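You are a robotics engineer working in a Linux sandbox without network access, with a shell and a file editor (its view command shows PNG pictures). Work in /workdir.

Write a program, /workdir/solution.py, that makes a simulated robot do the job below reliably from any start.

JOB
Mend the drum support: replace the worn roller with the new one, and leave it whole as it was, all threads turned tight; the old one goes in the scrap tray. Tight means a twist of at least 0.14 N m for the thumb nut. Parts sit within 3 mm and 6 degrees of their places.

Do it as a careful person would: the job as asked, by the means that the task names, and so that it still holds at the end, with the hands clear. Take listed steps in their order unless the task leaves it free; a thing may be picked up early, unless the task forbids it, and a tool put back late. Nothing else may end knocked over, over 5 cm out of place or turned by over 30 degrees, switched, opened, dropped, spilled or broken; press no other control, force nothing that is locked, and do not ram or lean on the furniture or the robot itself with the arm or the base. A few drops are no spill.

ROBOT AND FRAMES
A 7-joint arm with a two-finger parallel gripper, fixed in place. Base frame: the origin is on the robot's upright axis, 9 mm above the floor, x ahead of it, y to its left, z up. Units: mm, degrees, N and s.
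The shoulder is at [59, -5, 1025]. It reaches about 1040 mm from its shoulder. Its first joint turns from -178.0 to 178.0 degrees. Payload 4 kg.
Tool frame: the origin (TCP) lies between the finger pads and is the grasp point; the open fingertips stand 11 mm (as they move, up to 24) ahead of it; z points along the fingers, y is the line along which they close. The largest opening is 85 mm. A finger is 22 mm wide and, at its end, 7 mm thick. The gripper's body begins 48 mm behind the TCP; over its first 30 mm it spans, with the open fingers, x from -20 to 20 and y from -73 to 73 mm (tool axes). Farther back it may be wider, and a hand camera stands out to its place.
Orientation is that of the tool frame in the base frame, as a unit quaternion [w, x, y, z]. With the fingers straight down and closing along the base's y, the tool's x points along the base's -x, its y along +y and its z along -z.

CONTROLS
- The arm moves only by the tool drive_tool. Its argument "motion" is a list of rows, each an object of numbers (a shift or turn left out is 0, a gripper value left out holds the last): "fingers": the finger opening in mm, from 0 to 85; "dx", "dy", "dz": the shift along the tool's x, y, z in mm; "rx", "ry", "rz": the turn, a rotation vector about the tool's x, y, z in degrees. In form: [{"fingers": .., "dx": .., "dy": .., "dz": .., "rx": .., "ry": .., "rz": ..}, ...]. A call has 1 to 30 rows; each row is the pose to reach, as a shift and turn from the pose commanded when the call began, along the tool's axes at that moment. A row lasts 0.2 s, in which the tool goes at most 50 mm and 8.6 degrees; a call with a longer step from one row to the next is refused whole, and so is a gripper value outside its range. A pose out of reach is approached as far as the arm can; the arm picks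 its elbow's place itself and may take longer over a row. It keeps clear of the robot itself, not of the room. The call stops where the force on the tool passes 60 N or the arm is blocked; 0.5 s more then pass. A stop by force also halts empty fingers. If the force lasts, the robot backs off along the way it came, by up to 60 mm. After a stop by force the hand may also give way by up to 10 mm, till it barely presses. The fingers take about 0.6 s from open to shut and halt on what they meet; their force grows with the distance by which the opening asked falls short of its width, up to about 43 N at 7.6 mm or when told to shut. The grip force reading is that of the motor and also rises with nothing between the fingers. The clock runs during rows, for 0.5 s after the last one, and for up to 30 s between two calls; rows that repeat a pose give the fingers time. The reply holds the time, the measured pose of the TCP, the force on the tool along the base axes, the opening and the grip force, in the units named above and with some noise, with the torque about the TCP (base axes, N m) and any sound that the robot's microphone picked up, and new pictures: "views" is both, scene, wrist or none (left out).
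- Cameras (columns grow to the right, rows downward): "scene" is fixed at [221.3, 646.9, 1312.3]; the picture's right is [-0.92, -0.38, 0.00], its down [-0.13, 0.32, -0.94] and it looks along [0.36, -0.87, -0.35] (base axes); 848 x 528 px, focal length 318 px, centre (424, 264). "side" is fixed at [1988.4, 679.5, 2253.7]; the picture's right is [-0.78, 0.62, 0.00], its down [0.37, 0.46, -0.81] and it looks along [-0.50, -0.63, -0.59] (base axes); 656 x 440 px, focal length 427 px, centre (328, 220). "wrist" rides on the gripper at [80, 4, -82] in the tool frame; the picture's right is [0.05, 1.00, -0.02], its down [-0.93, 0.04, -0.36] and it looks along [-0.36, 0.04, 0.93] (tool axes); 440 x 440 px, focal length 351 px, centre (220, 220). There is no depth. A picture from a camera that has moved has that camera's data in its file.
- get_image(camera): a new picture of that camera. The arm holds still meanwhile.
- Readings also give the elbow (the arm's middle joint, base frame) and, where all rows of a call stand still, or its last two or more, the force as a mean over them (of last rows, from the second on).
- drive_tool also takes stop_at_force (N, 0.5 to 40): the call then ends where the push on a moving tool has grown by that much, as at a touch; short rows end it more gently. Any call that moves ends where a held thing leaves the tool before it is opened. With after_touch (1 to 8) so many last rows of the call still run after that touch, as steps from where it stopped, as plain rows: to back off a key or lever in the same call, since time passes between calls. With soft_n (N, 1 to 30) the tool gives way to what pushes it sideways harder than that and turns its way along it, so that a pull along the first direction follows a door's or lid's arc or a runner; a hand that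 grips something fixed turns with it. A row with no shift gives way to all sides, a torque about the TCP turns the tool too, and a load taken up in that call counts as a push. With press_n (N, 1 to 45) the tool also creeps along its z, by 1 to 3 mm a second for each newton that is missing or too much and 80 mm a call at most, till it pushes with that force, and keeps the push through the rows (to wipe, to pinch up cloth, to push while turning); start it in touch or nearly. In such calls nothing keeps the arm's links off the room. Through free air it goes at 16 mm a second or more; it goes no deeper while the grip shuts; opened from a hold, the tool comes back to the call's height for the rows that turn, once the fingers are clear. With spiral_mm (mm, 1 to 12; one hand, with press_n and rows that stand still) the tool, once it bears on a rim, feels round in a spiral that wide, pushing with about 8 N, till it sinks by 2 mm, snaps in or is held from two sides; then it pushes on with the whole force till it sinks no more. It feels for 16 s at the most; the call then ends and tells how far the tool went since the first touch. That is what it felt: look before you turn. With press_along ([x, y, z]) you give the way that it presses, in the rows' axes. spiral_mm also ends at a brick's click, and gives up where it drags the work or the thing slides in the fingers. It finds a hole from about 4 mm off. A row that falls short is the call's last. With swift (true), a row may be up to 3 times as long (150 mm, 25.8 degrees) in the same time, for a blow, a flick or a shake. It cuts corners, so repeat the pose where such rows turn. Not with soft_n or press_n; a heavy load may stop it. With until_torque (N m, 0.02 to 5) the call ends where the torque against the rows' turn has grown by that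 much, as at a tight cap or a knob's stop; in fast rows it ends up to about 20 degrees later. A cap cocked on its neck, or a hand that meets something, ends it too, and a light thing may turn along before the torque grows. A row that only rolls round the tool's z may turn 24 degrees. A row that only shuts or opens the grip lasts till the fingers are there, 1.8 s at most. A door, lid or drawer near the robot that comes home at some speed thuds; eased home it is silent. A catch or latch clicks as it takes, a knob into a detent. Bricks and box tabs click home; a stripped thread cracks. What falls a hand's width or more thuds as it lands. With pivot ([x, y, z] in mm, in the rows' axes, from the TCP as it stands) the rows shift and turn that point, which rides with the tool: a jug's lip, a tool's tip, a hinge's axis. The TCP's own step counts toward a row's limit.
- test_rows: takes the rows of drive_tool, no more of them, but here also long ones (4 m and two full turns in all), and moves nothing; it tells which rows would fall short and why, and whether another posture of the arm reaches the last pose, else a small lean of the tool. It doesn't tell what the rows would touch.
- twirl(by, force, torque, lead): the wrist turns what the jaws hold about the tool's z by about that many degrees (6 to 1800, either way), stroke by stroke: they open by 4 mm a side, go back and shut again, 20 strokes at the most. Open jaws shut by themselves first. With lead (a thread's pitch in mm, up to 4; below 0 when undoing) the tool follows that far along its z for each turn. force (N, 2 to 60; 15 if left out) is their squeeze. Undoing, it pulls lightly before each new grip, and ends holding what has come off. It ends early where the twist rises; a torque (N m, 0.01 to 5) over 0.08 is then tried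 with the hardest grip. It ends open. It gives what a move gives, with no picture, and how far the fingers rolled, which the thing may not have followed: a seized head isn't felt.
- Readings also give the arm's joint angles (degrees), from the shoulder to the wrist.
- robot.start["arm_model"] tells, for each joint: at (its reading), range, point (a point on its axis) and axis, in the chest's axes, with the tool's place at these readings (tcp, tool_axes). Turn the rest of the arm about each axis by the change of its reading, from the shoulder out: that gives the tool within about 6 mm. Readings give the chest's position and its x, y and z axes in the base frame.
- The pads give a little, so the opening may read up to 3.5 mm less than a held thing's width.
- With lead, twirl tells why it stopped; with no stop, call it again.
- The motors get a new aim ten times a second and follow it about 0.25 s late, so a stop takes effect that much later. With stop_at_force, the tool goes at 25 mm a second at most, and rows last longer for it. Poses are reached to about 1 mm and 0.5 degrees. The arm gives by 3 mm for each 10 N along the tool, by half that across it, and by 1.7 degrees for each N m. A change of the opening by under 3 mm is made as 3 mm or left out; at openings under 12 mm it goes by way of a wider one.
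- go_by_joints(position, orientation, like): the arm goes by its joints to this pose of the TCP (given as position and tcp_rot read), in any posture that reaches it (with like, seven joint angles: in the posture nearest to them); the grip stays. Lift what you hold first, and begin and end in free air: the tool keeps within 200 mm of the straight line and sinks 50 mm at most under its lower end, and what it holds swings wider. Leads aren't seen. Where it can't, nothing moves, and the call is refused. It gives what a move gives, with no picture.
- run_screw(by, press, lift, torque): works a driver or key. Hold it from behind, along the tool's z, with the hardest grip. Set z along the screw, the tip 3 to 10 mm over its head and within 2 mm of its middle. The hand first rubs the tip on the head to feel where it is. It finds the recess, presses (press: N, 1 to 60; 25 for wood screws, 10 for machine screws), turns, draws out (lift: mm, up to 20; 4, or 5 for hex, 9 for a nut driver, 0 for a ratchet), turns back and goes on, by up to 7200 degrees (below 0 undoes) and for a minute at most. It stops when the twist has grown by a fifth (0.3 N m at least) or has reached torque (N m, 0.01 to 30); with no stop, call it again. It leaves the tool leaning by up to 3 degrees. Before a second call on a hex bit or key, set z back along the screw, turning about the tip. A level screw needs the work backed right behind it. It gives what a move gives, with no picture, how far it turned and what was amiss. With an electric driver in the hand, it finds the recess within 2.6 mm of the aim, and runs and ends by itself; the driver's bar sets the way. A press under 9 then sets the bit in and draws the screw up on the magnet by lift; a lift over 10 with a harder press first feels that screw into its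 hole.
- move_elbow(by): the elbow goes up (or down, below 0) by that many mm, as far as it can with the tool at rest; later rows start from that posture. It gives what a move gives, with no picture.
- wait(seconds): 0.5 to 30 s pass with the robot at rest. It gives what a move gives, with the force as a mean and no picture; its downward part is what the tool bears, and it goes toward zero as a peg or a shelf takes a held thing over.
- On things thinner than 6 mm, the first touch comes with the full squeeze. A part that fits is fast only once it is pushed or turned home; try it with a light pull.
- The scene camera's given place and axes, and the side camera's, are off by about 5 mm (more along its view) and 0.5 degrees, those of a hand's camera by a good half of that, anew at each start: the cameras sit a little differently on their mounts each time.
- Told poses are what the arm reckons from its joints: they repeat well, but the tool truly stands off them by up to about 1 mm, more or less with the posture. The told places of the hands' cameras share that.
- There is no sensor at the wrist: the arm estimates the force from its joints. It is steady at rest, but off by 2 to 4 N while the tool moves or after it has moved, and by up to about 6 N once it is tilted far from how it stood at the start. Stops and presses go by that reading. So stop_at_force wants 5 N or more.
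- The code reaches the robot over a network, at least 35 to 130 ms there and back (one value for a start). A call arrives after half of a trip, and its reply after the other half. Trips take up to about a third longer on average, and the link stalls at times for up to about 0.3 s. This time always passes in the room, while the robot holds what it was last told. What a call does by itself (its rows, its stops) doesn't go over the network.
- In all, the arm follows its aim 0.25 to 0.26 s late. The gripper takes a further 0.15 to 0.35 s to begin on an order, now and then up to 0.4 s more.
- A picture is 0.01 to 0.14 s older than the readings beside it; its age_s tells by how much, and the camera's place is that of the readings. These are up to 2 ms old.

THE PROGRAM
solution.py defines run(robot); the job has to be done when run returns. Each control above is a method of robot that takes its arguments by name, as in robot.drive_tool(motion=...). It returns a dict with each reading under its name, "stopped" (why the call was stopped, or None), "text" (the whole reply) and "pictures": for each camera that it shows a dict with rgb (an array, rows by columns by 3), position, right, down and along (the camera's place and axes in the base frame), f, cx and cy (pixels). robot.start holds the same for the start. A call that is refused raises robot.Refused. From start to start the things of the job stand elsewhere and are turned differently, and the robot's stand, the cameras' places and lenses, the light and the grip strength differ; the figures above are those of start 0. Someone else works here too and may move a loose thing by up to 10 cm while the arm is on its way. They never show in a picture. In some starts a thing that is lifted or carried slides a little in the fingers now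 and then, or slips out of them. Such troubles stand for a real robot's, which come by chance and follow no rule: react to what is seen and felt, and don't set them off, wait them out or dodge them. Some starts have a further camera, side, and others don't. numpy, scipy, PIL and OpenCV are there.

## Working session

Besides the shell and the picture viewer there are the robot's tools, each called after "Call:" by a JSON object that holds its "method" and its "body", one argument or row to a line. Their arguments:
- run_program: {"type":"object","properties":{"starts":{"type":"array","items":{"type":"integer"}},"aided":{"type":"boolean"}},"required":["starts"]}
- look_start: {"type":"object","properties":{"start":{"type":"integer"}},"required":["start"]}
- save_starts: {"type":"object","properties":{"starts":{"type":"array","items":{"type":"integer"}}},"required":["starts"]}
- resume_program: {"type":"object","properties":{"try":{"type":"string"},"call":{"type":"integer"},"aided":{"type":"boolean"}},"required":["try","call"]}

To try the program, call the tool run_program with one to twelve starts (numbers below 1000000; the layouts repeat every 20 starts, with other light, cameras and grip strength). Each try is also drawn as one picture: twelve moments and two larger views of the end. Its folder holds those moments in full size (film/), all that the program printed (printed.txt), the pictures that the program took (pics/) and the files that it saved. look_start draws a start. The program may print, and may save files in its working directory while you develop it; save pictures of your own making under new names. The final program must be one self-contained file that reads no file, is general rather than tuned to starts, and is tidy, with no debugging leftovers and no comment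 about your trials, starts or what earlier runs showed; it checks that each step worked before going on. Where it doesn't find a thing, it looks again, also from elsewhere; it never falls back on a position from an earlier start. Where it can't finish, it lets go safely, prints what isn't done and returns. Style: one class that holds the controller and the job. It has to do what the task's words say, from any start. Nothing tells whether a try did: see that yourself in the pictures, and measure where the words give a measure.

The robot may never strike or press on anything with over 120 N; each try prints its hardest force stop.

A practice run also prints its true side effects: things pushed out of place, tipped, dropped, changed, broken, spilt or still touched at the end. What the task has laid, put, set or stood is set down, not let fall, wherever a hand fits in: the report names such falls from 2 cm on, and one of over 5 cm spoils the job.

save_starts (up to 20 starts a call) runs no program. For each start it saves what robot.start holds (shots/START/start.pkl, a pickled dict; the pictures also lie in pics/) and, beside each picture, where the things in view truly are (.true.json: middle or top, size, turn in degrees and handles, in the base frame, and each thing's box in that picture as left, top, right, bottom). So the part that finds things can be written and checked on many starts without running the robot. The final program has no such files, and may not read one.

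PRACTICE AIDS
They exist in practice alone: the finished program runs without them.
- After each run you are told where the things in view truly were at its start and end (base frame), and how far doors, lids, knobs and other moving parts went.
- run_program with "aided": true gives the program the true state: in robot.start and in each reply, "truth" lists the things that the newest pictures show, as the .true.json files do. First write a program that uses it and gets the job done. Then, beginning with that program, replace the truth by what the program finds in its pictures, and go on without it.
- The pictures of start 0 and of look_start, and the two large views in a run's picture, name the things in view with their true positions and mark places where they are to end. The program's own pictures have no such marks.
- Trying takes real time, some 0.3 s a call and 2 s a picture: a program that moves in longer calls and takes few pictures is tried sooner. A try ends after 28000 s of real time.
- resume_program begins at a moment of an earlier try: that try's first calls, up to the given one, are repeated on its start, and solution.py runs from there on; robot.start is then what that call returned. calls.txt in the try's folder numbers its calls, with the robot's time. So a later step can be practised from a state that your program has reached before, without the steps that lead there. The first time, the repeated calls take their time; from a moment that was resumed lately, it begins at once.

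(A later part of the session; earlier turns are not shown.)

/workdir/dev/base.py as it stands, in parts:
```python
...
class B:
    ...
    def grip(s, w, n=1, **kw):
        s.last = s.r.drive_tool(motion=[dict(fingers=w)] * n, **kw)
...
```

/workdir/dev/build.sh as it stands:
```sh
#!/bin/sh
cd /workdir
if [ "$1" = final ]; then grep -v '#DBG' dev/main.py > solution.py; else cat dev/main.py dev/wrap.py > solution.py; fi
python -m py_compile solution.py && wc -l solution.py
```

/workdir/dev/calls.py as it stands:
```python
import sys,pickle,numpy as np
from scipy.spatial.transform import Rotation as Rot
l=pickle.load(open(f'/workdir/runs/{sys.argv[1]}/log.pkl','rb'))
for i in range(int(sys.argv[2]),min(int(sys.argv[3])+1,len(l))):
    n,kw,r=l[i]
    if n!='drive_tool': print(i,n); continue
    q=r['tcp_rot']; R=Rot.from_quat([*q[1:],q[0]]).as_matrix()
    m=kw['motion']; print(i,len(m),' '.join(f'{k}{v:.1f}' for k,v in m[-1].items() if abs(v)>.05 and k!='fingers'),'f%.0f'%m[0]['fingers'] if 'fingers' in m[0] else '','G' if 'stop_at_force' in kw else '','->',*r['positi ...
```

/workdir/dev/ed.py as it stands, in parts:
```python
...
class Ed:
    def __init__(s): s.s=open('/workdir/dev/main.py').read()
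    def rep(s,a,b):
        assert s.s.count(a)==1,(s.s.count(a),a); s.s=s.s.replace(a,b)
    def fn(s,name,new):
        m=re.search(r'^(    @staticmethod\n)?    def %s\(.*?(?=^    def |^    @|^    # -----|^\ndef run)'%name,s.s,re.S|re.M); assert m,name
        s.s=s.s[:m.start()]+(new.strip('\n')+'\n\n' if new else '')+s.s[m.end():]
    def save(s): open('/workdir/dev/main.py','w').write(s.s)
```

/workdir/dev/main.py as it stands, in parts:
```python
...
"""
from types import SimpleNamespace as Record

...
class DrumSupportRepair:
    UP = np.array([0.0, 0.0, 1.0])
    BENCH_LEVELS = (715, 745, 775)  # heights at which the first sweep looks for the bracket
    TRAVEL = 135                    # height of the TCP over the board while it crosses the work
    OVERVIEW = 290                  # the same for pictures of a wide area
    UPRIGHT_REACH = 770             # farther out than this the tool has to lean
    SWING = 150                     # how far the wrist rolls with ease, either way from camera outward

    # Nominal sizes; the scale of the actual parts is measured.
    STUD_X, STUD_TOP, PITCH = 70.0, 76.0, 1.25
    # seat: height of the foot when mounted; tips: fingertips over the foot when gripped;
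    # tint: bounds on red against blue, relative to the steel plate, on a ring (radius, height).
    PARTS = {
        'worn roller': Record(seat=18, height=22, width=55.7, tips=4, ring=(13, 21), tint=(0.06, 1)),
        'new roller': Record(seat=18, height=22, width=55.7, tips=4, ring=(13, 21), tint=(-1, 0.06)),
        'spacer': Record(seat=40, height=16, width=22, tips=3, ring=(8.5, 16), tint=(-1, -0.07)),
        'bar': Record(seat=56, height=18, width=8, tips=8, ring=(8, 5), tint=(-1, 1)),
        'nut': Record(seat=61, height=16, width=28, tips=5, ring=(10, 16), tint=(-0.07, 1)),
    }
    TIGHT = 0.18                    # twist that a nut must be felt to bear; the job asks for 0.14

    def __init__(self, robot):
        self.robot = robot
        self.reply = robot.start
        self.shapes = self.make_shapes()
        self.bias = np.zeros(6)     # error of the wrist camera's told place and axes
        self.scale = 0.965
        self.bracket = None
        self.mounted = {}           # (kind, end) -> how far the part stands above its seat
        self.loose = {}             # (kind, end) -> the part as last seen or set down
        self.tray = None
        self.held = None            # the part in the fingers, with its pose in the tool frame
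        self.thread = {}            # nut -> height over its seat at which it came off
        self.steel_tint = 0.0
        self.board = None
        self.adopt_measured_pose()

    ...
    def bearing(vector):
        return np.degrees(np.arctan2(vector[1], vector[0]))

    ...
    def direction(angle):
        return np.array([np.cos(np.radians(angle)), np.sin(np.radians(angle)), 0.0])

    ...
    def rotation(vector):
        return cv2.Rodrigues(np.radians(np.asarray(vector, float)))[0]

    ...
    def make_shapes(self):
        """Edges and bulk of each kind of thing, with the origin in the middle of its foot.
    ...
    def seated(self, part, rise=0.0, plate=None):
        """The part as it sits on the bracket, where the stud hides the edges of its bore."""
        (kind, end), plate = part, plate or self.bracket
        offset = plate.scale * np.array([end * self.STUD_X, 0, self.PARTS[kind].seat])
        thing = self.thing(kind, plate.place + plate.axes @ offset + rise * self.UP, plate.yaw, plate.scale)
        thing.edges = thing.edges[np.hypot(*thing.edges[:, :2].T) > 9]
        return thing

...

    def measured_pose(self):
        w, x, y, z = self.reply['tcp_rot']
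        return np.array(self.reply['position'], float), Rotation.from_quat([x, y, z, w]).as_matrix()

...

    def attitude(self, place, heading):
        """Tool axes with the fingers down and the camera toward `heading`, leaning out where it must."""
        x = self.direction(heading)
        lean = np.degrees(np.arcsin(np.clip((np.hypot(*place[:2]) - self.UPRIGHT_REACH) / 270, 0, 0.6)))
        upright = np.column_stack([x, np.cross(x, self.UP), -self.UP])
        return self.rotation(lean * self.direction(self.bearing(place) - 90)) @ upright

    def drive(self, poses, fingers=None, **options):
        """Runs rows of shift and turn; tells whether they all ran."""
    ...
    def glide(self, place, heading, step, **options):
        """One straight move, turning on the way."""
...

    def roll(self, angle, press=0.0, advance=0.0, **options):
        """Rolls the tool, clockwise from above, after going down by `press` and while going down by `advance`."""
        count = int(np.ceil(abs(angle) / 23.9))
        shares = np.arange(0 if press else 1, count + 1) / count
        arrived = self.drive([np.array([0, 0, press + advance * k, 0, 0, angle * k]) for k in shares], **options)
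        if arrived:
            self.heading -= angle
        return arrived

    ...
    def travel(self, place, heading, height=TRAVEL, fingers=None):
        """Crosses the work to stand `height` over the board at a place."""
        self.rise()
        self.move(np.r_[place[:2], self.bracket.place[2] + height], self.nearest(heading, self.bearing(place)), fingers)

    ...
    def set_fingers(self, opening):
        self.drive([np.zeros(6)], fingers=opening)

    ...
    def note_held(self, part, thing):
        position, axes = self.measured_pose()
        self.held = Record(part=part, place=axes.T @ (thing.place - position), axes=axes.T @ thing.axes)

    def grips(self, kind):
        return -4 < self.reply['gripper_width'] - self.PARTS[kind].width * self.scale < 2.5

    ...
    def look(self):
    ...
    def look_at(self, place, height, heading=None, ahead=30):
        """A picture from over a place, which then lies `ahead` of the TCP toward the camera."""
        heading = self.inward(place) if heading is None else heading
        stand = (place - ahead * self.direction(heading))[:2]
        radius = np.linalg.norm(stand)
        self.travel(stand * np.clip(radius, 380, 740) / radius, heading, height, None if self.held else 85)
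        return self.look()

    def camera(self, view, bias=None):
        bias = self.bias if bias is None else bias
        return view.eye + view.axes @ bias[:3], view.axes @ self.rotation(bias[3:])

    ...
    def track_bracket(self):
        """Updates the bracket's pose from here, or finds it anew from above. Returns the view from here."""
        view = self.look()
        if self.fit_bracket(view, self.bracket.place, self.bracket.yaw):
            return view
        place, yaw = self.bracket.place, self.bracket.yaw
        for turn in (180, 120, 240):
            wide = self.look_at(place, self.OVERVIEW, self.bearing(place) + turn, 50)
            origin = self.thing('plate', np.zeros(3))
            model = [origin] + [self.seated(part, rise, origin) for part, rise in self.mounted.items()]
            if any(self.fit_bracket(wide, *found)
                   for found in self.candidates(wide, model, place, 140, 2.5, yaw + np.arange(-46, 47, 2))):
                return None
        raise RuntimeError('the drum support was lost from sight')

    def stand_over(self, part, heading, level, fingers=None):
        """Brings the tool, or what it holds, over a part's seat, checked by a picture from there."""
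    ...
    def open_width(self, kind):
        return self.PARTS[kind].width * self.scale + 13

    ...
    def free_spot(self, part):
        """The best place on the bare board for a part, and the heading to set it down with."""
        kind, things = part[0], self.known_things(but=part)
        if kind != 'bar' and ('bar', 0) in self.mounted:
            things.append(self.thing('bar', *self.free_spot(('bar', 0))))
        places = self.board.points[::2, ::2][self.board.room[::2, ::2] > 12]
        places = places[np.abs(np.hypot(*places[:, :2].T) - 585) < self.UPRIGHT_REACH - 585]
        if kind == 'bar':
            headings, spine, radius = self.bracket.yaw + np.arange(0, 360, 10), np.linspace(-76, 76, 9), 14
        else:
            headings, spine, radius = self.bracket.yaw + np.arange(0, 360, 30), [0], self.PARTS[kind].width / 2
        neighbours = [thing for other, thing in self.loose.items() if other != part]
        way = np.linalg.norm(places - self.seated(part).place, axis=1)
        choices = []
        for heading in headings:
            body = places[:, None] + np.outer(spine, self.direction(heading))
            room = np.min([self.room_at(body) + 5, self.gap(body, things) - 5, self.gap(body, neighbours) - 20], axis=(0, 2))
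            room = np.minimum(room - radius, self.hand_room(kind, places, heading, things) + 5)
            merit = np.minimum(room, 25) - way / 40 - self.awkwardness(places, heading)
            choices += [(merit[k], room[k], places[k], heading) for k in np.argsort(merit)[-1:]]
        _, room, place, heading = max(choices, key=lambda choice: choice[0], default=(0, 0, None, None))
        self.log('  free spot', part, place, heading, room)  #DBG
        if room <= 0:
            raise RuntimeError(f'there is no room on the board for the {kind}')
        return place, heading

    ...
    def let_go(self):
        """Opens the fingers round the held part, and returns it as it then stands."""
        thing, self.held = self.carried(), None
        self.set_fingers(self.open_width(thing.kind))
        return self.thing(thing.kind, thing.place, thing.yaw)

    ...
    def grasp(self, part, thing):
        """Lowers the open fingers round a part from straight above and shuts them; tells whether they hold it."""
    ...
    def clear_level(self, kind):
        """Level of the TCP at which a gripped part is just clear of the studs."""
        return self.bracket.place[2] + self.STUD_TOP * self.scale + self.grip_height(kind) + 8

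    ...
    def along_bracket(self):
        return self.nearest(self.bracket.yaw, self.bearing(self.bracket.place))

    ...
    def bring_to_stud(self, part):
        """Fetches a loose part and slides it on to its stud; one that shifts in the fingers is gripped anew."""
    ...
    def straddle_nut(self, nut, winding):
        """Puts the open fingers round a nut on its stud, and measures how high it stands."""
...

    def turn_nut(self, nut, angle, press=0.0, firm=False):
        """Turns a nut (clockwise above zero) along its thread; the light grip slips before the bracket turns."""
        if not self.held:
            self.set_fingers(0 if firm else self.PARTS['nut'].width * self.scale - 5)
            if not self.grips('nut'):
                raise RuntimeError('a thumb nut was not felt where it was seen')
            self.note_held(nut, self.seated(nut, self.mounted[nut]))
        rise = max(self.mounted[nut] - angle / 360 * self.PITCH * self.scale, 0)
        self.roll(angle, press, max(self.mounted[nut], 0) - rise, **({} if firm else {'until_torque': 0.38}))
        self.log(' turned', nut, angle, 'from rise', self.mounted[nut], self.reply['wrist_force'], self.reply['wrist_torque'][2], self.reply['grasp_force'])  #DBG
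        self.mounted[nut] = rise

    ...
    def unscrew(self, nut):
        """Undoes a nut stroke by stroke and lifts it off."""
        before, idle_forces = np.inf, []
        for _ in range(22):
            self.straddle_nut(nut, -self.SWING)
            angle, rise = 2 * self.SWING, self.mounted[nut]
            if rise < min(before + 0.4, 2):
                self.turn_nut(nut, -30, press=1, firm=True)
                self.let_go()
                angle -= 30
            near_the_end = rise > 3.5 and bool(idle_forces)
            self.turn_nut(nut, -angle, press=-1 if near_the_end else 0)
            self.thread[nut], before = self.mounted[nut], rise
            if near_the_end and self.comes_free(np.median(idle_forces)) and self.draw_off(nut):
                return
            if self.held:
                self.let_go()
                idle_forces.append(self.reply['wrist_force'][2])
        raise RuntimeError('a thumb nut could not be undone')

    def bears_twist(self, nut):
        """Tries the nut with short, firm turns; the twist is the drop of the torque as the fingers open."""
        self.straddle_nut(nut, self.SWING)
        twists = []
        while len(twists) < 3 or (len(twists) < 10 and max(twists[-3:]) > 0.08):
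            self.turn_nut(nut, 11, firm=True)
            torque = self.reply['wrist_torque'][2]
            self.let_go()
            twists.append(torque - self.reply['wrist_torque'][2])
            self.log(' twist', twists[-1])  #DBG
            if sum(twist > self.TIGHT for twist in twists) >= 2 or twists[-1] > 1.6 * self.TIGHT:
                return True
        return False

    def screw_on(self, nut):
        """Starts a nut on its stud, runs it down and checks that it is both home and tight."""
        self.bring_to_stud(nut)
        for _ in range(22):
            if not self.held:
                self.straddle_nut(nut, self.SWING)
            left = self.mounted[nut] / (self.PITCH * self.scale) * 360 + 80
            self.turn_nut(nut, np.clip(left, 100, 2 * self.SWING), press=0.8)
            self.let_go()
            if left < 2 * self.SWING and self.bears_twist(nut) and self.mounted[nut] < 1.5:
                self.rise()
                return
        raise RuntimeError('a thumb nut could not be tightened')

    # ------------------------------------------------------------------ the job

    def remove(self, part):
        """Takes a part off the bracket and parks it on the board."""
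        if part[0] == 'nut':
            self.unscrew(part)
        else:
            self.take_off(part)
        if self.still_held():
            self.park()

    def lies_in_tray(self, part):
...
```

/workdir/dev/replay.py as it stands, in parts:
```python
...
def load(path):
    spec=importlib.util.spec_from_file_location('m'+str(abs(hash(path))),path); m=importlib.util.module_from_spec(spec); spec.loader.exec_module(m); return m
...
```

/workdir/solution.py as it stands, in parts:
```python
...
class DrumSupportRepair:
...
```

```bash
cd /workdir && cat dev/ed.py && cp dev/main.py dev/main_v11.py && cat > /tmp/e1.py <<'E'
import sys; sys.path.insert(0,'/workdir/dev')
from ed import Ed
e=Ed()
e.rep("    UPRIGHT_REACH = 770             # farther out than this the tool has to lean\n","")
e.rep("    TIGHT = 0.18                    # twist that a nut must be felt to bear; the job asks for 0.14\n",
      "    TIGHT = 0.14                    # twist that a tight nut bears\n")
e.rep("""        self.shapes = self.make_shapes()
        self.bias =""","""        self.arm = self.size_up_arm()
        self.shapes = self.make_shapes()
        self.bias =""")
e.rep("""    def measured_pose(self):
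""","""    def size_up_arm(self):
        \"\"\"The shoulder's place, the wrist's easy reach from it, and the length from wrist to TCP.\"\"\"
        model = self.reply['arm_model']
        foot, shoulder, _, elbow, _, wrist, _ = np.array(model['point'], float)
        return Record(shoulder=np.r_[foot[:2], shoulder[2]] + self.reply['chest position'],
                      reach=np.linalg.norm(elbow - shoulder) + np.linalg.norm(wrist - elbow) - 12,
                      hand=np.linalg.norm(model['tcp'] - wrist))

    def measured_pose(self):
""")
e.fn('attitude','''    def lean_at(self, places):
        """How far the tool has to lean outward for the wrist to stay within reach."""
        span = places - self.arm.shoulder
        length = np.linalg.norm(span, axis=-1)
        cosine = (length ** 2 + self.arm.hand ** 2 - self.arm.reach ** 2) / (2 * length * self.arm.hand)
        return np.degrees(np.maximum(np.arccos(-span[..., 2] / length) - np.arccos(np.clip(cosine, -1, 1)), 0))

    def attitude(self, place, heading):
        """Tool axes with the fingers down and the camera toward `heading`, leaning out where it must."""
        x = self.direction(heading)
        upright = np.column_stack([x, np.cross(x, self.UP), -self.UP])
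        return self.rotation(self.lean_at(place) * self.direction(self.bearing(place - self.arm.shoulder) - 90)) @ upright
''')
e.rep("""        self.travel(stand * np.clip(radius, 380, 740) / radius, heading, height, None if self.held else 85)
        return self.look()
""","""        with suppress(RuntimeError):
            self.travel(stand * np.clip(radius, 380, 740) / radius, heading, height, None if self.held else 85)
        return self.look()
""")
e.rep('''"""A picture from over a place, which then lies `ahead` of the TCP toward the camera."""''',
      '''"""A picture from over a place, or as near as the arm gets; it lies `ahead` of the TCP toward the camera."""''')
e.rep("from types import","from contextlib import suppress\nfrom types import")
e.rep("""        places = places[np.abs(np.hypot(*places[:, :2].T) - 585) < self.UPRIGHT_REACH - 585]
""","""        places = places[(np.hypot(*places[:, :2].T) > 400) & (self.lean_at(places + self.TRAVEL * self.UP) == 0)]
""")
e.fn('turn_nut','''    def turn_nut(self, nut, angle, firm=False, **options):
        """Turns a nut (clockwise above zero) along its thread, with a light or a firm grip."""
        if not self.held:
            self.set_fingers(0 if firm else self.PARTS['nut'].width * self.scale - 5)
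            if not self.grips('nut'):
                raise RuntimeError('a thumb nut was not felt where it was seen')
            self.note_held(nut, self.seated(nut, self.mounted[nut]))
        start, per_degree = self.heading, self.PITCH * self.scale / 360
        rise = max(self.mounted[nut], 0)
        arrived = self.roll(angle, advance=min(angle * per_degree, rise), **options)
        self.log(' turned', nut, start - self.heading, 'from rise', self.mounted[nut], self.reply['wrist_force'], self.reply['wrist_torque'][2], self.reply['grasp_force'])  #DBG
        self.mounted[nut] = max(rise - (start - self.heading) * per_degree, 0)
        return arrived
''')
e.rep("self.turn_nut(nut, -angle, press=-1 if near_the_end else 0)","self.turn_nut(nut, -angle, press=-1 if near_the_end else 0, until_torque=0.38)")
e.rep("""    def roll(self, angle, press=0.0, advance=0.0, **options):""","""    def roll(self, angle, press=0.0, advance=0.0, step=23.9, **options):""")
e.rep("abs(angle) / 23.9","abs(angle) / step")
e.fn('bears_twist','''    def bears_twist(self, nut):
        """Tries the nut with short, firm turns; the twist is the drop of the torque as the fingers open.

        Single readings are noisy, so their excess over the twist asked for is summed till it is clear.
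        """
        excess = 0
        for _ in range(9):
            self.turn_nut(nut, 11, firm=True)
            self.drive([np.zeros(6)])
            torque = self.reply['wrist_torque'][2]
            self.let_go()
            excess += torque - self.reply['wrist_torque'][2] - self.TIGHT
            self.log(' twist', torque - self.reply['wrist_torque'][2])  #DBG
            if not -0.25 < excess < 0.4:
                break
        return excess > 0.3

    def straighten_bracket(self, home):
        """Slides the bracket back by the bar's rib if it has turned along with a nut."""
        bar = ('bar', 0)
        for _ in range(3):
            self.track_bracket()
            if abs(self.bracket.yaw - home.yaw) < 8:
                return
            self.log(' straighten', self.bracket.yaw - home.yaw)  #DBG
            self.stand_over(bar, self.along_bracket(), self.clear_level('bar'), self.open_width('bar'))
            if self.grasp(bar, self.seated(bar)):
                shift, turn = home.place - self.bracket.place, home.yaw - self.bracket.yaw
                self.glide(self.place + shift * [1, 1, 0], self.heading + turn, 2, stop_at_force=15)
                self.let_go()
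''')
e.fn('screw_on','''    def screw_on(self, nut):
        """Starts a nut on its stud, runs it down and checks that it is both home and tight.

        The bracket is loose, so the strokes near the seat are slow and end as soon as the twist grows.
        """
        self.bring_to_stud(nut)
        home, to_be_tried = self.bracket, False
        for _ in range(40):
            if not self.held:
                self.straddle_nut(nut, self.SWING)
            if to_be_tried and self.mounted[nut] < 1.5:
                tight, to_be_tried = self.bears_twist(nut), False
                self.straighten_bracket(home)
                if tight:
                    self.rise()
                    return
            elif self.mounted[nut] < 2.2:
                to_be_tried = self.mounted[nut] < 1.2
                to_be_tried |= not self.turn_nut(nut, 180, press=0.8, step=12, until_torque=0.22)
                self.let_go()
            else:
                self.turn_nut(nut, 2 * self.SWING, press=0.8, until_torque=0.38)
                self.let_go()
        raise RuntimeError('a thumb nut could not be tightened')
''')
e.rep("yaw + np.arange(-46, 47, 2)","yaw + np.arange(-88, 89, 2)")
e.save()
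E
python /tmp/e1.py && dev/build.sh
```

```text
import re
class Ed:
    def __init__(s): s.s=open('/workdir/dev/main.py').read()
    def rep(s,a,b):
        assert s.s.count(a)==1,(s.s.count(a),a); s.s=s.s.replace(a,b)
    def fn(s,name,new):
        m=re.search(r'^(    @staticmethod\n)?    def %s\(.*?(?=^    def |^    @|^    # -----|^\ndef run)'%name,s.s,re.S|re.M); assert m,name
        s.s=s.s[:m.start()]+(new.strip('\n')+'\n\n' if new else '')+s.s[m.end():]
    def save(s): open('/workdir/dev/main.py','w').write(s.s)
1214 solution.py
```

```bash
cd /workdir && cat > /tmp/e2.py <<'E'
import sys; sys.path.insert(0,'/workdir/dev')
from ed import Ed
e=Ed()
e.fn('screw_on','''    def screw_on(self, nut):
        """Starts a nut on its stud, runs it down and checks that it is both home and tight.

        The bracket is loose, so the strokes near the seat are slow and end as soon as the twist grows.
        """
        self.bring_to_stud(nut)
        home, may_be_home = self.bracket, False
        for _ in range(30):
            if not self.held:
                self.straddle_nut(nut, self.SWING)
            rise = self.mounted[nut]
            if rise > 2.2:
                self.turn_nut(nut, 2 * self.SWING, press=0.8, until_torque=0.38)
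                self.let_go()
            elif not may_be_home:
                may_be_home = not self.turn_nut(nut, 180, press=0.8, step=12, until_torque=0.22) or rise < 1.1
                self.let_go()
            else:
                tight, may_be_home = self.bears_twist(nut), False
                self.straighten_bracket(home)
                if tight:
                    self.rise()
                    return
        raise RuntimeError('a thumb nut could not be tightened')
''')
e.save()
E
python /tmp/e2.py && dev/build.sh && python - <<'E'
import pickle,sys,numpy as np
sys.path.insert(0,'/workdir')
from types import SimpleNamespace as R
import solution as S
for s in (0,3):
    d=S.DrumSupportRepair(R(start=pickle.load(open(f'/workdir/shots/{s}/start.pkl','rb'))))
    print(d.arm, d.lean_at(np.array([[726.3,62.6,1029.3],[740,0,1040],[780,0,770],[811,0,770],[750,0,880],[400,0,900]])))
    print(d.attitude(np.array([740,0,1040.]),30))
E
```

```text
1214 solution.py
namespace(shoulder=array([  59.8,   -0.3, 1024.7]), reach=np.float64(723.2179834105563), hand=np.float64(309.5002100160838)) [3.29 6.14 0.   5.55 0.   0.  ]
[[ 0.86  0.5   0.11]
 [ 0.5  -0.87  0.  ]
 [ 0.09  0.05 -0.99]]
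namespace(shoulder=array([  59.9,    0. , 1024.9]), reach=np.float64(723.175809805397), hand=np.float64(309.50006462034867)) [3.26 6.12 0.   5.54 0.   0.  ]
[[ 0.86  0.5   0.11]
 [ 0.5  -0.87  0.  ]
 [ 0.09  0.05 -0.99]]
```

Call:
{"method": "run_program", "body": {
  "starts": [22,24,27,32,34,35,36,37,38,39,43,45],
  "aided": true
}}

```text
start 22: the program ran to its end; ended at 855 s after 547 calls; force stops 0; side effects: none; picture: runs/012_start22/film.png
truly, at the start (base frame, mm): roller bracket middle [617.0, 173.0, 789.0], turned -36.0 degrees; new roller middle [404.0, 448.0, 763.0], turned 60.0 degrees; spacer middle [563.0, 212.0, 798.0], turned -36.0 degrees; new roller middle [671.0, 135.0, 780.0], turned -36.0 degrees; keeper bar middle [617.0, 173.0, 814.0], turned -36.0 degrees; thumb nut middle [563.0, 212.0, 820.0], turned 69.0 degrees; thumb nut middle [671.0, 135.0, 820.0], turned 158.0 degrees; worn roller middle [563.0, 212.0, 780.0], turned -36.0 degrees; scrap top [808.0, 73.0, 757.0], turned -105.0 degrees
truly, at the end (base frame, mm): roller bracket middle [616.0, 175.0, 789.0], turned -35.0 degrees; new roller middle [562.0, 213.0, 780.0], turned 148.0 degrees; spacer middle [562.0, 213.0, 798.0], turned -29.0 degrees; new roller middle [669.0, 137.0, 780.0], turned -35.0 degrees; keeper bar middle [616.0, 175.0, 814.0], turned -35.0 degrees; thumb nut middle [562.0, 213.0, 818.0], turned 54.0 degrees; thumb nut middle [670.0, 137.0, 818.0], turned 147.0 degrees; worn roller middle [805.0, 74.0, 767.0], turned 145.0 degrees; scrap top [808.0, 73.0, 757.0], turned -105.0 degrees; dryer roller parts board middle [623.0, 218.0, 748.0], turned -46.0 degrees; scrap tray middle [808.0, 73.0, 766.0], turned -105.0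 degrees; drum support leaflet middle [779.0, 408.0, 877.0], turned -46.0 degrees
The roller is replaced, both nuts are tight and the worn roller is in the tray.

start 24: the program ran to its end; ended at 859 s after 515 calls; force stops 0; side effects: none; picture: runs/012_start24/film.png
truly, at the start (base frame, mm): roller bracket middle [527.0, 234.0, 785.0], turned -46.0 degrees; new roller middle [356.0, 345.0, 758.0], turned -96.0 degrees; spacer middle [478.0, 284.0, 795.0], turned -46.0 degrees; new roller middle [575.0, 184.0, 776.0], turned -46.0 degrees; spacer middle [575.0, 184.0, 795.0], turned -46.0 degrees; keeper bar middle [527.0, 234.0, 812.0], turned -46.0 degrees; thumb nut middle [478.0, 284.0, 817.0], turned 61.0 degrees; thumb nut middle [575.0, 184.0, 817.0], turned -46.0 degrees; worn roller middle [478.0, 284.0, 776.0], turned -46.0 degrees; scrap top [774.0, 85.0, 751.0], turned 159.0 degrees; dryer roller parts board middle [585.0, 232.0, 743.0], turned -40.0 degrees; drum support leaflet middle [736.0, 437.0, 872.0], turned -44.0 degrees
truly, at the end (base frame, mm): roller bracket middle [527.0, 235.0, 785.0], turned -46.0 degrees; new roller middle [479.0, 285.0, 776.0], turned -6.0 degrees; spacer middle [479.0, 285.0, 795.0], turned -31.0 degrees; new roller middle [576.0, 186.0, 776.0], turned -46.0 degrees; spacer middle [576.0, 186.0, 795.0], turned -46.0 degrees; keeper bar middle [527.0, 236.0, 812.0], turned -45.0 degrees; thumb nut middle [479.0, 285.0, 817.0], turned -144.0 degrees; thumb nut middle [576.0, 185.0, 817.0], turned 146.0 degrees; worn roller middle [775.0, 86.0, 762.0], turned 159.0 degrees; scrap top [774.0, 85.0, 751.0], turned 159.0 degrees; dryer roller parts board middle [585.0, 232.0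, 743.0], turned -40.0 degrees; scrap tray middle [774.0, 85.0, 761.0], turned 159.0 degrees; drum support leaflet middle [736.0, 437.0, 872.0], turned -44.0 degrees
The roller is replaced, both nuts are tight and the worn roller is in the tray.

start 27: the program ran to its end; ended at 815 s after 521 calls; force stops 0; side effects: none; picture: runs/012_start27/film.png
truly, at the start (base frame, mm): roller bracket middle [546.0, 117.0, 787.0], turned -42.0 degrees; new roller middle [486.0, 367.0, 760.0], turned 31.0 degrees; new roller middle [598.0, 70.0, 778.0], turned -42.0 degrees; keeper bar middle [546.0, 117.0, 814.0], turned -42.0 degrees; thumb nut middle [494.0, 164.0, 820.0], turned 15.0 degrees; thumb nut middle [598.0, 70.0, 819.0], turned 55.0 degrees; worn roller middle [494.0, 164.0, 778.0], turned -42.0 degrees; scrap top [783.0, -18.0, 754.0], turned 117.0 degrees
truly, at the end (base frame, mm): roller bracket middle [546.0, 128.0, 787.0], turned -43.0 degrees; new roller middle [494.0, 175.0, 778.0], turned -85.0 degrees; spacer middle [494.0, 175.0, 797.0], turned -42.0 degrees; new roller middle [597.0, 80.0, 778.0], turned -43.0 degrees; spacer middle [597.0, 80.0, 797.0], turned -43.0 degrees; keeper bar middle [546.0, 128.0, 814.0], turned -42.0 degrees; thumb nut middle [495.0, 175.0, 819.0], turned -27.0 degrees; thumb nut middle [597.0, 80.0, 819.0], turned -113.0 degrees; worn roller middle [782.0, -17.0, 765.0], turned -152.0 degrees; scrap top [784.0, -18.0, 754.0], turned 117.0 degrees; dryer roller parts board middle [600.0, 151.0, 745.0], turned -44.0 degrees; scrap tray middle [784.0, -18.0, 764.0], turned 117.0 degrees; drum support leaflet middle [814.0, 345.0, 874.0], turned -54.0 degrees
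The roller is replaced, both nuts are tight and the worn roller is in the tray.

start 32: the program ran to its end; ended at 803 s after 482 calls; force stops 0; side effects: none; picture: runs/012_start32/film.png
truly, at the start (base frame, mm): roller bracket middle [584.0, 338.0, 787.0], turned -35.0 degrees; new roller middle [375.0, 367.0, 760.0], turned -139.0 degrees; spacer middle [527.0, 377.0, 797.0], turned -35.0 degrees; new roller middle [640.0, 298.0, 778.0], turned -35.0 degrees; keeper bar middle [584.0, 338.0, 814.0], turned -35.0 degrees; thumb nut middle [527.0, 377.0, 818.0], turned 59.0 degrees; thumb nut middle [640.0, 298.0, 820.0], turned 93.0 degrees; worn roller middle [527.0, 377.0, 778.0], turned -35.0 degrees; scrap top [743.0, 179.0, 754.0], turned -30.0 degrees
truly, at the end (base frame, mm): roller bracket middle [583.0, 338.0, 787.0], turned -35.0 degrees; new roller middle [527.0, 377.0, 778.0], turned -39.0 degrees; spacer middle [527.0, 377.0, 797.0], turned -50.0 degrees; new roller middle [640.0, 298.0, 778.0], turned -35.0 degrees; keeper bar middle [584.0, 337.0, 814.0], turned -35.0 degrees; thumb nut middle [527.0, 377.0, 818.0], turned 18.0 degrees; thumb nut middle [640.0, 298.0, 818.0], turned 116.0 degrees; worn roller middle [742.0, 179.0, 765.0], turned 150.0 degrees; scrap top [743.0, 179.0, 754.0], turned -30.0 degrees; dryer roller parts board middle [594.0, 254.0, 745.0], turned -43.0 degrees; scrap tray middle [743.0, 179.0, 764.0], turned -30.0 degrees; drum support leaflet middle [780.0, 485.0, 874.0], turned -33.0 degrees
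The roller is replaced, both nuts are tight and the worn roller is in the tray.

start 34: the program ran to its end; ended at 918 s after 592 calls; force stops 0; side effects: none; picture: runs/012_start34/film.png
truly, at the start (base frame, mm): roller bracket middle [434.0, 304.0, 782.0], turned -48.0 degrees; new roller middle [274.0, 453.0, 757.0], turned 107.0 degrees; spacer middle [390.0, 352.0, 791.0], turned -48.0 degrees; new roller middle [478.0, 256.0, 773.0], turned -48.0 degrees; keeper bar middle [434.0, 304.0, 807.0], turned -48.0 degrees; thumb nut middle [390.0, 352.0, 811.0], turned -48.0 degrees; thumb nut middle [478.0, 256.0, 813.0], turned -38.0 degrees; worn roller middle [390.0, 352.0, 773.0], turned -48.0 degrees; scrap top [638.0, 181.0, 750.0], turned -143.0 degrees; dryer roller parts board middle [460.0, 340.0, 742.0], turned -43.0 degrees
truly, at the end (base frame, mm): roller bracket middle [441.0, 298.0, 782.0], turned -48.0 degrees; new roller middle [399.0, 347.0, 773.0], turned 178.0 degrees; spacer middle [399.0, 347.0, 791.0], turned -64.0 degrees; new roller middle [484.0, 250.0, 773.0], turned -49.0 degrees; keeper bar middle [442.0, 298.0, 807.0], turned -48.0 degrees; thumb nut middle [398.0, 347.0, 811.0], turned -171.0 degrees; thumb nut middle [485.0, 250.0, 811.0], turned -168.0 degrees; worn roller middle [639.0, 180.0, 760.0], turned -143.0 degrees; scrap top [638.0, 181.0, 750.0], turned -143.0 degrees; dryer roller parts board middle [461.0, 340.0, 742.0], turned -43.0 degrees; scrap tray middle [638.0, 181.0, 760.0], turned -143.0 degrees; drum support leaflet middle [650.0, 541.0, 870.0], turned -44.0 degrees
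The roller is replaced, both nuts are tight and the worn roller is in the tray.

start 35: the program ran to its end; ended at 61 s after 46 calls; force stops 0; side effects: none; picture: runs/012_start35/film.png
truly, at the start (base frame, mm): roller bracket middle [505.0, 276.0, 788.0], turned -66.0 degrees; new roller middle [345.0, 458.0, 762.0], turned 160.0 degrees; new roller middle [532.0, 216.0, 779.0], turned -66.0 degrees; spacer middle [532.0, 216.0, 797.0], turned -66.0 degrees; keeper bar middle [505.0, 276.0, 813.0], turned -66.0 degrees; thumb nut middle [478.0, 337.0, 819.0], turned -51.0 degrees; thumb nut middle [532.0, 216.0, 818.0], turned -66.0 degrees; worn roller middle [478.0, 337.0, 779.0], turned -66.0 degrees; scrap top [695.0, 116.0, 756.0], turned -170.0 degrees; scrap tray middle [695.0, 116.0, 766.0], turned -170.0 degrees
truly, at the end (base frame, mm): roller bracket middle [505.0, 276.0, 788.0], turned -66.0 degrees; new roller middle [345.0, 458.0, 762.0], turned 160.0 degrees; spacer middle [478.0, 337.0, 797.0], turned -66.0 degrees; new roller middle [532.0, 216.0, 779.0], turned -66.0 degrees; spacer middle [532.0, 216.0, 797.0], turned -66.0 degrees; keeper bar middle [505.0, 276.0, 813.0], turned -66.0 degrees; thumb nut middle [478.0, 337.0, 819.0], turned -51.0 degrees; thumb nut middle [532.0, 216.0, 818.0], turned -66.0 degrees; worn roller middle [478.0, 337.0, 779.0], turned -66.0 degrees; scrap top [695.0, 116.0, 756.0], turned -170.0 degrees; dryer roller parts board middle [542.0, 291.0, 747.0], turned -50.0 degrees; scrap tray middle [695.0, 116.0, 766.0], turned -170.0 degrees; drum support leaflet middle [733.0, 447.0, 876.0], turned -50.0 degrees
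Stopped: the arm could not get where it had to go. Not done: undo the first nut, undo the second nut, take off the bar, take off the spacer, scrap the worn roller, fit the new roller, refit the spacer, refit the bar, tighten the first nut, tighten the second nut.

start 36: the program ran to its end; ended at 850 s after 548 calls; force stops 0; side effects: none; picture: runs/012_start36/film.png
truly, at the start (base frame, mm): roller bracket middle [467.0, 229.0, 782.0], turned -49.0 degrees; new roller middle [242.0, 470.0, 756.0], turned 179.0 degrees; new roller middle [512.0, 178.0, 773.0], turned -49.0 degrees; spacer middle [512.0, 178.0, 792.0], turned -49.0 degrees; keeper bar middle [467.0, 229.0, 808.0], turned -49.0 degrees; thumb nut middle [423.0, 280.0, 814.0], turned -50.0 degrees; thumb nut middle [512.0, 178.0, 813.0], turned 107.0 degrees; worn roller middle [423.0, 280.0, 773.0], turned -49.0 degrees; scrap top [637.0, 120.0, 749.0], turned 161.0 degrees; scrap tray middle [637.0, 120.0, 760.0], turned 161.0 degrees
truly, at the end (base frame, mm): roller bracket middle [464.0, 226.0, 782.0], turned -47.0 degrees; new roller middle [417.0, 276.0, 773.0], turned -108.0 degrees; new roller middle [510.0, 177.0, 773.0], turned -47.0 degrees; keeper bar middle [465.0, 226.0, 808.0], turned -47.0 degrees; thumb nut middle [418.0, 276.0, 813.0], turned 18.0 degrees; thumb nut middle [510.0, 177.0, 813.0], turned -162.0 degrees; worn roller middle [636.0, 119.0, 760.0], turned 161.0 degrees; scrap top [637.0, 120.0, 749.0], turned 161.0 degrees; dryer roller parts board middle [476.0, 276.0, 741.0], turned -47.0 degrees; scrap tray middle [637.0, 120.0, 760.0], turned 161.0 degrees; drum support leaflet middle [670.0, 466.0, 870.0], turned -43.0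 degrees
The roller is replaced, both nuts are tight and the worn roller is in the tray.

start 37: the program ran to its end; ended at 922 s after 563 calls; force stops 0; side effects: none; picture: runs/012_start37/film.png
truly, at the start (base frame, mm): roller bracket middle [522.0, 249.0, 778.0], turned -61.0 degrees; new roller middle [339.0, 481.0, 752.0], turned -57.0 degrees; spacer middle [490.0, 308.0, 787.0], turned -61.0 degrees; new roller middle [555.0, 190.0, 769.0], turned -61.0 degrees; spacer middle [555.0, 190.0, 787.0], turned -61.0 degrees; keeper bar middle [522.0, 249.0, 804.0], turned -61.0 degrees; thumb nut middle [490.0, 308.0, 808.0], turned -61.0 degrees; thumb nut middle [555.0, 190.0, 811.0], turned -73.0 degrees; worn roller middle [490.0, 308.0, 769.0], turned -61.0 degrees; scrap top [699.0, 79.0, 745.0], turned -69.0 degrees; dryer roller parts board middle [505.0, 249.0, 737.0], turned -42.0 degrees; drum support leaflet middle [661.0, 453.0, 865.0], turned -44.0 degrees; scrap tray middle [699.0, 79.0, 756.0], turned -69.0 degrees
truly, at the end (base frame, mm): roller bracket middle [521.0, 246.0, 778.0], turned -61.0 degrees; new roller middle [488.0, 305.0, 769.0], turned -44.0 degrees; spacer middle [488.0, 305.0, 787.0], turned -62.0 degrees; new roller middle [553.0, 187.0, 769.0], turned -61.0 degrees; spacer middle [553.0, 187.0, 787.0], turned -61.0 degrees; keeper bar middle [521.0, 246.0, 804.0], turned -62.0 degrees; thumb nut middle [488.0, 305.0, 808.0], turned 75.0 degrees; thumb nut middle [553.0, 186.0, 808.0], turned -139.0 degrees; worn roller middle [698.0, 79.0, 756.0], turned -159.0 degrees; scrap top [699.0, 79.0, 745.0], turned -69.0 degrees; dryer roller parts board middle [505.0, 249.0, 737.0],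 turned -42.0 degrees; scrap tray middle [699.0, 79.0, 756.0], turned -69.0 degrees; drum support leaflet middle [661.0, 453.0, 865.0], turned -44.0 degrees
The roller is replaced, both nuts are tight and the worn roller is in the tray.

start 38: the program ran to its end; ended at 709 s after 452 calls; force stops 0; side effects: none; picture: runs/012_start38/film.png
truly, at the start (base frame, mm): roller bracket middle [522.0, 223.0, 789.0], turned -58.0 degrees; new roller middle [346.0, 485.0, 763.0], turned -81.0 degrees; spacer middle [486.0, 279.0, 799.0], turned -58.0 degrees; new roller middle [558.0, 166.0, 781.0], turned -58.0 degrees; spacer middle [558.0, 166.0, 799.0], turned -58.0 degrees; keeper bar middle [522.0, 223.0, 815.0], turned -58.0 degrees; thumb nut middle [486.0, 279.0, 820.0], turned -40.0 degrees; thumb nut middle [558.0, 166.0, 819.0], turned -58.0 degrees; worn roller middle [486.0, 279.0, 781.0], turned -58.0 degrees; scrap top [715.0, 91.0, 757.0], turned 173.0 degrees; dryer roller parts board middle [539.0, 260.0, 749.0], turned -51.0 degrees
truly, at the end (base frame, mm): roller bracket middle [521.0, 223.0, 789.0], turned -59.0 degrees; new roller middle [486.0, 280.0, 781.0], turned -7.0 degrees; new roller middle [556.0, 166.0, 781.0], turned -58.0 degrees; spacer middle [556.0, 166.0, 799.0], turned -58.0 degrees; keeper bar middle [521.0, 222.0, 815.0], turned -58.0 degrees; thumb nut middle [486.0, 280.0, 819.0], turned -90.0 degrees; thumb nut middle [520.0, -69.0, 752.0], turned 41.0 degrees; worn roller middle [715.0, 92.0, 767.0], turned 173.0 degrees; scrap top [715.0, 91.0, 757.0], turned 173.0 degrees; scrap tray middle [715.0, 91.0, 767.0], turned 173.0 degrees
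Stopped: the nut could not be picked up. Not done: tighten the second nut.

start 39: the program ran to its end; ended at 961 s after 604 calls; force stops 0; side effects: none; picture: runs/012_start39/film.png
truly, at the start (base frame, mm): roller bracket middle [638.0, 96.0, 773.0], turned -42.0 degrees; new roller middle [423.0, 218.0, 747.0], turned -165.0 degrees; spacer middle [587.0, 143.0, 783.0], turned -42.0 degrees; new roller middle [689.0, 50.0, 764.0], turned -42.0 degrees; spacer middle [689.0, 50.0, 783.0], turned -42.0 degrees; keeper bar middle [638.0, 96.0, 800.0], turned -42.0 degrees; thumb nut middle [587.0, 143.0, 805.0], turned -42.0 degrees; thumb nut middle [689.0, 50.0, 806.0], turned 2.0 degrees; worn roller middle [587.0, 143.0, 764.0], turned -42.0 degrees; scrap top [789.0, -52.0, 740.0], turned -139.0 degrees; dryer roller parts board middle [604.0, 112.0, 732.0], turned -50.0 degrees; drum support leaflet middle [798.0, 281.0, 860.0], turned -56.0 degrees
truly, at the end (base frame, mm): roller bracket middle [638.0, 100.0, 773.0], turned -43.0 degrees; new roller middle [588.0, 147.0, 764.0], turned -58.0 degrees; spacer middle [587.0, 147.0, 783.0], turned -35.0 degrees; new roller middle [689.0, 53.0, 764.0], turned -43.0 degrees; spacer middle [689.0, 53.0, 783.0], turned -43.0 degrees; keeper bar middle [638.0, 99.0, 800.0], turned -43.0 degrees; thumb nut middle [588.0, 147.0, 805.0], turned -103.0 degrees; thumb nut middle [689.0, 53.0, 805.0], turned 141.0 degrees; worn roller middle [788.0, -53.0, 751.0], turned 131.0 degrees; scrap top [788.0, -52.0, 740.0], turned -139.0 degrees; dryer roller parts board middle [603.0, 112.0, 732.0], turned -50.0 degrees; scrap tray middle [788.0, -52.0, 750.0], turned -139.0 degrees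; drum support leaflet middle [798.0, 281.0, 860.0], turned -56.0 degrees
The roller is replaced, both nuts are tight and the worn roller is in the tray.

start 43: the program ran to its end; ended at 798 s after 514 calls; force stops 0; side effects: none; picture: runs/012_start43/film.png
truly, at the start (base frame, mm): roller bracket middle [546.0, 249.0, 782.0], turned -68.0 degrees; new roller middle [379.0, 376.0, 757.0], turned -12.0 degrees; new roller middle [570.0, 188.0, 774.0], turned -68.0 degrees; spacer middle [570.0, 188.0, 791.0], turned -68.0 degrees; keeper bar middle [546.0, 249.0, 807.0], turned -68.0 degrees; thumb nut middle [522.0, 309.0, 812.0], turned 65.0 degrees; thumb nut middle [570.0, 188.0, 812.0], turned -110.0 degrees; worn roller middle [522.0, 309.0, 774.0], turned -68.0 degrees; scrap top [752.0, 76.0, 751.0], turned -34.0 degrees; scrap tray middle [752.0, 76.0, 760.0], turned -34.0 degrees; dryer roller parts board middle [577.0, 243.0, 743.0], turned -51.0 degrees
truly, at the end (base frame, mm): roller bracket middle [539.0, 246.0, 782.0], turned -70.0 degrees; new roller middle [517.0, 308.0, 774.0], turned 55.0 degrees; new roller middle [561.0, 185.0, 774.0], turned -71.0 degrees; keeper bar middle [540.0, 247.0, 807.0], turned -71.0 degrees; thumb nut middle [517.0, 308.0, 811.0], turned 65.0 degrees; thumb nut middle [561.0, 185.0, 811.0], turned -63.0 degrees; worn roller middle [752.0, 76.0, 761.0], turned 146.0 degrees; scrap top [753.0, 76.0, 751.0], turned -34.0 degrees; dryer roller parts board middle [577.0, 243.0, 743.0], turned -51.0 degrees; scrap tray middle [753.0, 76.0, 760.0], turned -34.0 degrees; drum support leaflet middle [775.0, 444.0, 871.0], turned -61.0 degrees
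The roller is replaced, both nuts are tight and the worn roller is in the tray.

start 45: the program ran to its end; ended at 554 s after 336 calls; force stops 0; side effects: none; picture: runs/012_start45/film.png
truly, at the start (base frame, mm): roller bracket middle [479.0, -133.0, 781.0], turned -85.0 degrees; new roller middle [545.0, 42.0, 754.0], turned -168.0 degrees; spacer middle [474.0, -64.0, 791.0], turned -85.0 degrees; new roller middle [485.0, -201.0, 772.0], turned -85.0 degrees; spacer middle [485.0, -201.0, 791.0], turned -85.0 degrees; keeper bar middle [479.0, -133.0, 807.0], turned -85.0 degrees; thumb nut middle [474.0, -64.0, 812.0], turned -85.0 degrees; thumb nut middle [485.0, -201.0, 812.0], turned -85.0 degrees; worn roller middle [474.0, -64.0, 772.0], turned -85.0 degrees; scrap top [517.0, -341.0, 747.0], turned -2.0 degrees; dryer roller parts board middle [488.0, -200.0, 739.0], turned -87.0 degrees; scrap tray middle [517.0, -341.0, 756.0], turned -2.0 degrees; drum support leaflet middle [761.0, -158.0, 868.0], turned -84.0 degrees
truly, at the end (base frame, mm): roller bracket middle [477.0, -137.0, 781.0], turned -84.0 degrees; new roller middle [470.0, -68.0, 772.0], turned -12.0 degrees; spacer middle [470.0, -69.0, 791.0], turned -66.0 degrees; new roller middle [484.0, -205.0, 772.0], turned -84.0 degrees; spacer middle [484.0, -205.0, 791.0], turned -84.0 degrees; keeper bar middle [559.0, -117.0, 752.0], turned -84.0 degrees; thumb nut middle [431.0, 28.0, 751.0], turned 141.0 degrees; thumb nut middle [398.0, 99.0, 751.0], turned 170.0 degrees; worn roller middle [517.0, -342.0, 758.0], turned 178.0 degrees; scrap top [518.0, -341.0, 747.0], turned -2.0 degrees; scrap tray middle [518.0, -341.0, 756.0], turned -2.0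 degrees; drum support leaflet middle [761.0, -158.0, 868.0], turned -84.0 degrees; dryer roller parts board middle [488.0, -200.0, 739.0], turned -87.0 degrees
Stopped: the spacer was not found. Not done: refit the spacer, refit the bar, tighten the first nut, tighten the second nut.
```

```bash
cd /workdir && grep -v -e candidate -e ' spot ' runs/012_start35/log.txt | tail -12 | cut -c1-250; python dev/calls.py 012_start35 33 46 50; echo; grep -v -e candidate runs/012_start38/log.txt | sed -n '/STEP tighten the second/,$p' | awk '!/ spot / || $(NF-1)>0.5' | cut -c1-150 | head -40
```

```text
36 !! None ['out of reach, approached as far as the arm can: row 1']
37 t52   tray [693.21 116.58 751.74] [117.71 111.98] 10.30 True
37 t52    tint new roller -0.00
37 t52 STEP undo the first nut
38 !! None ['out of reach, approached as far as the arm can: row 4 (row 4: joint 1, 7 at its end (1 is at the shoulder); short by 20.0 mm and 1.0 degrees)']
39 !! None ['out of reach, approached as far as the arm can: row 1']
40 !! None ['out of reach, approached as far as the arm can: row 1 (row 1: joint 1, 7 at its end (1 is at the shoulder); short by 10.0 mm and 1.0 degrees)']
41 !! None ['out of reach, approached as far as the arm can: row 1']
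42 !! None ['out of reach, approached as far as the arm can: row 1 (row 1: joint 1, 7 at its end (1 is at the shoulder); short by 7.0 mm and 1.0 degrees)']
43 !! None ['out of reach, approached as far as the arm can: row 1']
44 !! None ['out of reach, approached as far as the arm can: row 1 (row 1: joint 1, 7 at its end (1 is at the shoulder); short by 5.0 mm and 1.0 degrees)']
45 !! None ['out of reach, approached as far as the arm can: row 1']
33 6 dx-121.2 dy200.1 dz1.7 rx0.1 ry0.6 rz-21.9 f85  -> 515.3 247.1 1041.2 y-124.1 ln 0.2 0.6 F 0.9 -0.9 1.4 T 0.15 w 85.1 
34 move_elbow
35 6 dx-122.4 dy195.3 dz1.4 rx0.1 ry0.6 rz-21.4 f85  -> 513.2 250.4 1041.1 y-123.5 ln 0.2 1.3 F 0.4 -0.3 1.0 T 0.04 w 85.1 
36 move_elbow
37 1    -> 513.3 250.4 1041.1 y-123.5 ln 0.2 1.3 F 0.6 -0.5 0.8 T 0.04 w 85.1 
38 4 dx20.9 dy-37.0 dz153.6 rx0.6 ry1.2 rz4.4 f39  -> 531.1 217.9 906.8 y-126.8 ln -0.2 0.4 F 0.1 -0.4 1.5 T 0.09 w 39.6 
39 move_elbow
40 1 dx0.4 dy-2.9 dz20.0 rx0.4 ry0.2 rz1.2 f39  -> 532.3 215.7 897.3 y-127.2 ln 0.1 0.8 F 0.5 0.1 0.7 T 0.0 w 39.6 
41 move_elbow
42 1 dx-0.6 dy-0.5 dz10.6 rx0.4 ry0.7 rz0.8 f39  -> 532.6 213.9 893.6 y-127.3 ln -0.6 0.7 F 0.7 0.4 1.0 T 0.2 w 39.6 
43 move_elbow
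44 1 dx-2.0 dy0.8 dz6.9 rx0.9 ry0.2 rz0.7 f39  -> 533.8 213.2 891.7 y-127.3 ln -0.6 0.7 F 1.0 0.4 0.6 T 0.13 w 39.6 
45 move_elbow
46 2 dx-0.3 dy1.2 dz-75.0 rx0.9 ry0.2   -> 533.3 213.7 967.2 y-127.7 ln 0.6 -0.1 F -0.9 1.2 1.0 T 0.2 w 39.6 

427 t677 STEP tighten the second nut
432 t684   spot nut [519.76 -63.6  751.11] 0.00 0.78 1.00
432 t684    tint nut 0.02
432 t684   spot nut [804.83 262.61 752.24] 0.00 0.75 1.00
432 t684   spot nut [497.13 145.42 752.35] 0.00 0.68 0.60
434 t686   spot nut [519.15 -67.84 750.39] 0.00 0.58 1.00
436 t689   spot nut [519.49 -68.   751.12] 0.00 0.70 1.00
436 t689    tint nut 0.17
440 t694   spot nut [519.65 -68.06 750.97] 0.00 0.66 1.00
440 t694    tint nut 0.18
442 t696   spot nut [519.03 -67.99 751.88] 0.00 0.56 1.00
444 t698   spot nut [518.97 -68.39 751.02] 0.00 0.67 1.00
444 t698    tint nut 0.17
448 t703   spot nut [519.33 -67.95 751.03] 0.00 0.67 1.00
448 t703    tint nut 0.19
450 t707   spot nut [518.93 -67.94 751.77] 0.00 0.52 1.00
452 t709   spot nut [519.49 -68.24 750.95] 0.00 0.72 1.00
452 t709    tint nut 0.19
```

```bash
cd /workdir && grep -v -e candidate runs/012_start45/log.txt | sed -n '/STEP refit the spacer/,$p' | awk '!/ spot / || $(NF-1)>0.5' | cut -c1-150 | head -30; grep -h 'on stud' runs/01[12]_*/log.txt | grep spacer | awk '{print $NF}' | sort | tr '\n' ' '; for r in runs/012_start*; do echo "== $r"; grep -e '!!' -e LOST -e binds -e blocked -e straighten $r/log.txt | grep -v 'torque grew' | cut -c1-130 | awk 'NR<=3'; done
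```

```text
259 t448 STEP refit the spacer
262 t451   spot spacer [470.5   91.02 741.87] 0.00 0.88 1.00
262 t451    tint spacer -0.29
265 t455  pick ('spacer', 1) [470.58  90.69 740.44] -2.83 180.00 0.00
268 t458   spot spacer [522.58  51.96 742.02] 0.00 1.00 1.00
268 t458    tint spacer -0.24
270 t460   spot spacer [522.23  51.37 741.22] 0.00 0.83 1.00
270 t460    tint spacer -0.30
273 t464  pick ('spacer', 1) [522.32  51.6  742.41] -0.86 180.00 0.98
279 t471  grasp ('spacer', 1) -0.31
279 t471   in hand before [ 0.55 -0.09 27.23]
280 t472   in hand [ 0.66  0.2  27.23] -74.89 0.90
284 t476   bracket [-0.17 -0.21 -0.    0.04] [] [1.]
284 t476   in hand now [-1.28 -0.48 -0.  ] 0.00 0.92
285 t477   free spot ('spacer', 1) [487.35  75.16 743.27] 126.02 28.36
289 t484  set down ('spacer', 1) -1.87 [1.0, -2.0, 2.3]
293 t489   spot spacer [487.09  75.03 741.6 ] 0.00 0.83 1.00
293 t489    tint spacer -0.29
296 t492  pick ('spacer', 1) [487.24  75.18 742.33] -0.94 -180.00 0.95
300 t497  grasp ('spacer', 1) -0.31
300 t497   in hand before [ 0.38  0.26 27.23]
301 t498   in hand [ 0.65  0.29 27.23] -54.10 0.92
305 t503   bracket [ 0.16  0.27 -0.   -0.02] [] [1.]
305 t503   in hand now [ 0.23 -0.24  0.  ] 0.00 0.80
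309 t510  lower ('spacer', 1) [0. 0.] rise 0.31 0 [ 0.26 -0.3 ] [0.6, 0.0, 2.1]
312 t514   bracket [-0.16 -0.15 -0.   -0.05] [] [1.]
312 t514   on stud ('spacer', 1) [-0.05  0.44  2.7 ] 0.97
312 t514    tint spacer -0.24
320 t522   spot spacer [497.67 -16.69 743.5 ] 0.00 0.64 1.00
320 t522    tint spacer -0.01
0.94 0.94 0.97 0.97 0.97 0.97 0.97 0.97 0.97 0.97 0.97 1.00 1.00 1.00 1.00 1.00 1.00 1.00 1.00 == runs/012_start22
201 !! stopped in row 1: the held thing left the tool; the commanded pose is now the measured one []
202 !! stopped in row 1: the held thing left the tool; the commanded pose is now the measured one []
203 t344  LOST ('worn roller', 1) 0.00
== runs/012_start24
== runs/012_start27
== runs/012_start32
== runs/012_start34
448 t682  straighten -37.55
== runs/012_start35
29 !! None ['out of reach, approached as far as the arm can: row 5 (row 5: joint 1, 7 at its end (1 is at the shoulder); short by 
30 !! None ['out of reach, approached as far as the arm can: row 1']
31 !! None ['out of reach, approached as far as the arm can: row 1 (row 1: joint 1, 7 at its end (1 is at the shoulder); short by 
== runs/012_start36
== runs/012_start37
== runs/012_start38
93 !! stopped in row 3: the held thing left the tool; the commanded pose is now the measured one ['heard: thud']
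94 t169  LOST ('nut', -1) 21.50
== runs/012_start39
== runs/012_start43
== runs/012_start45
```

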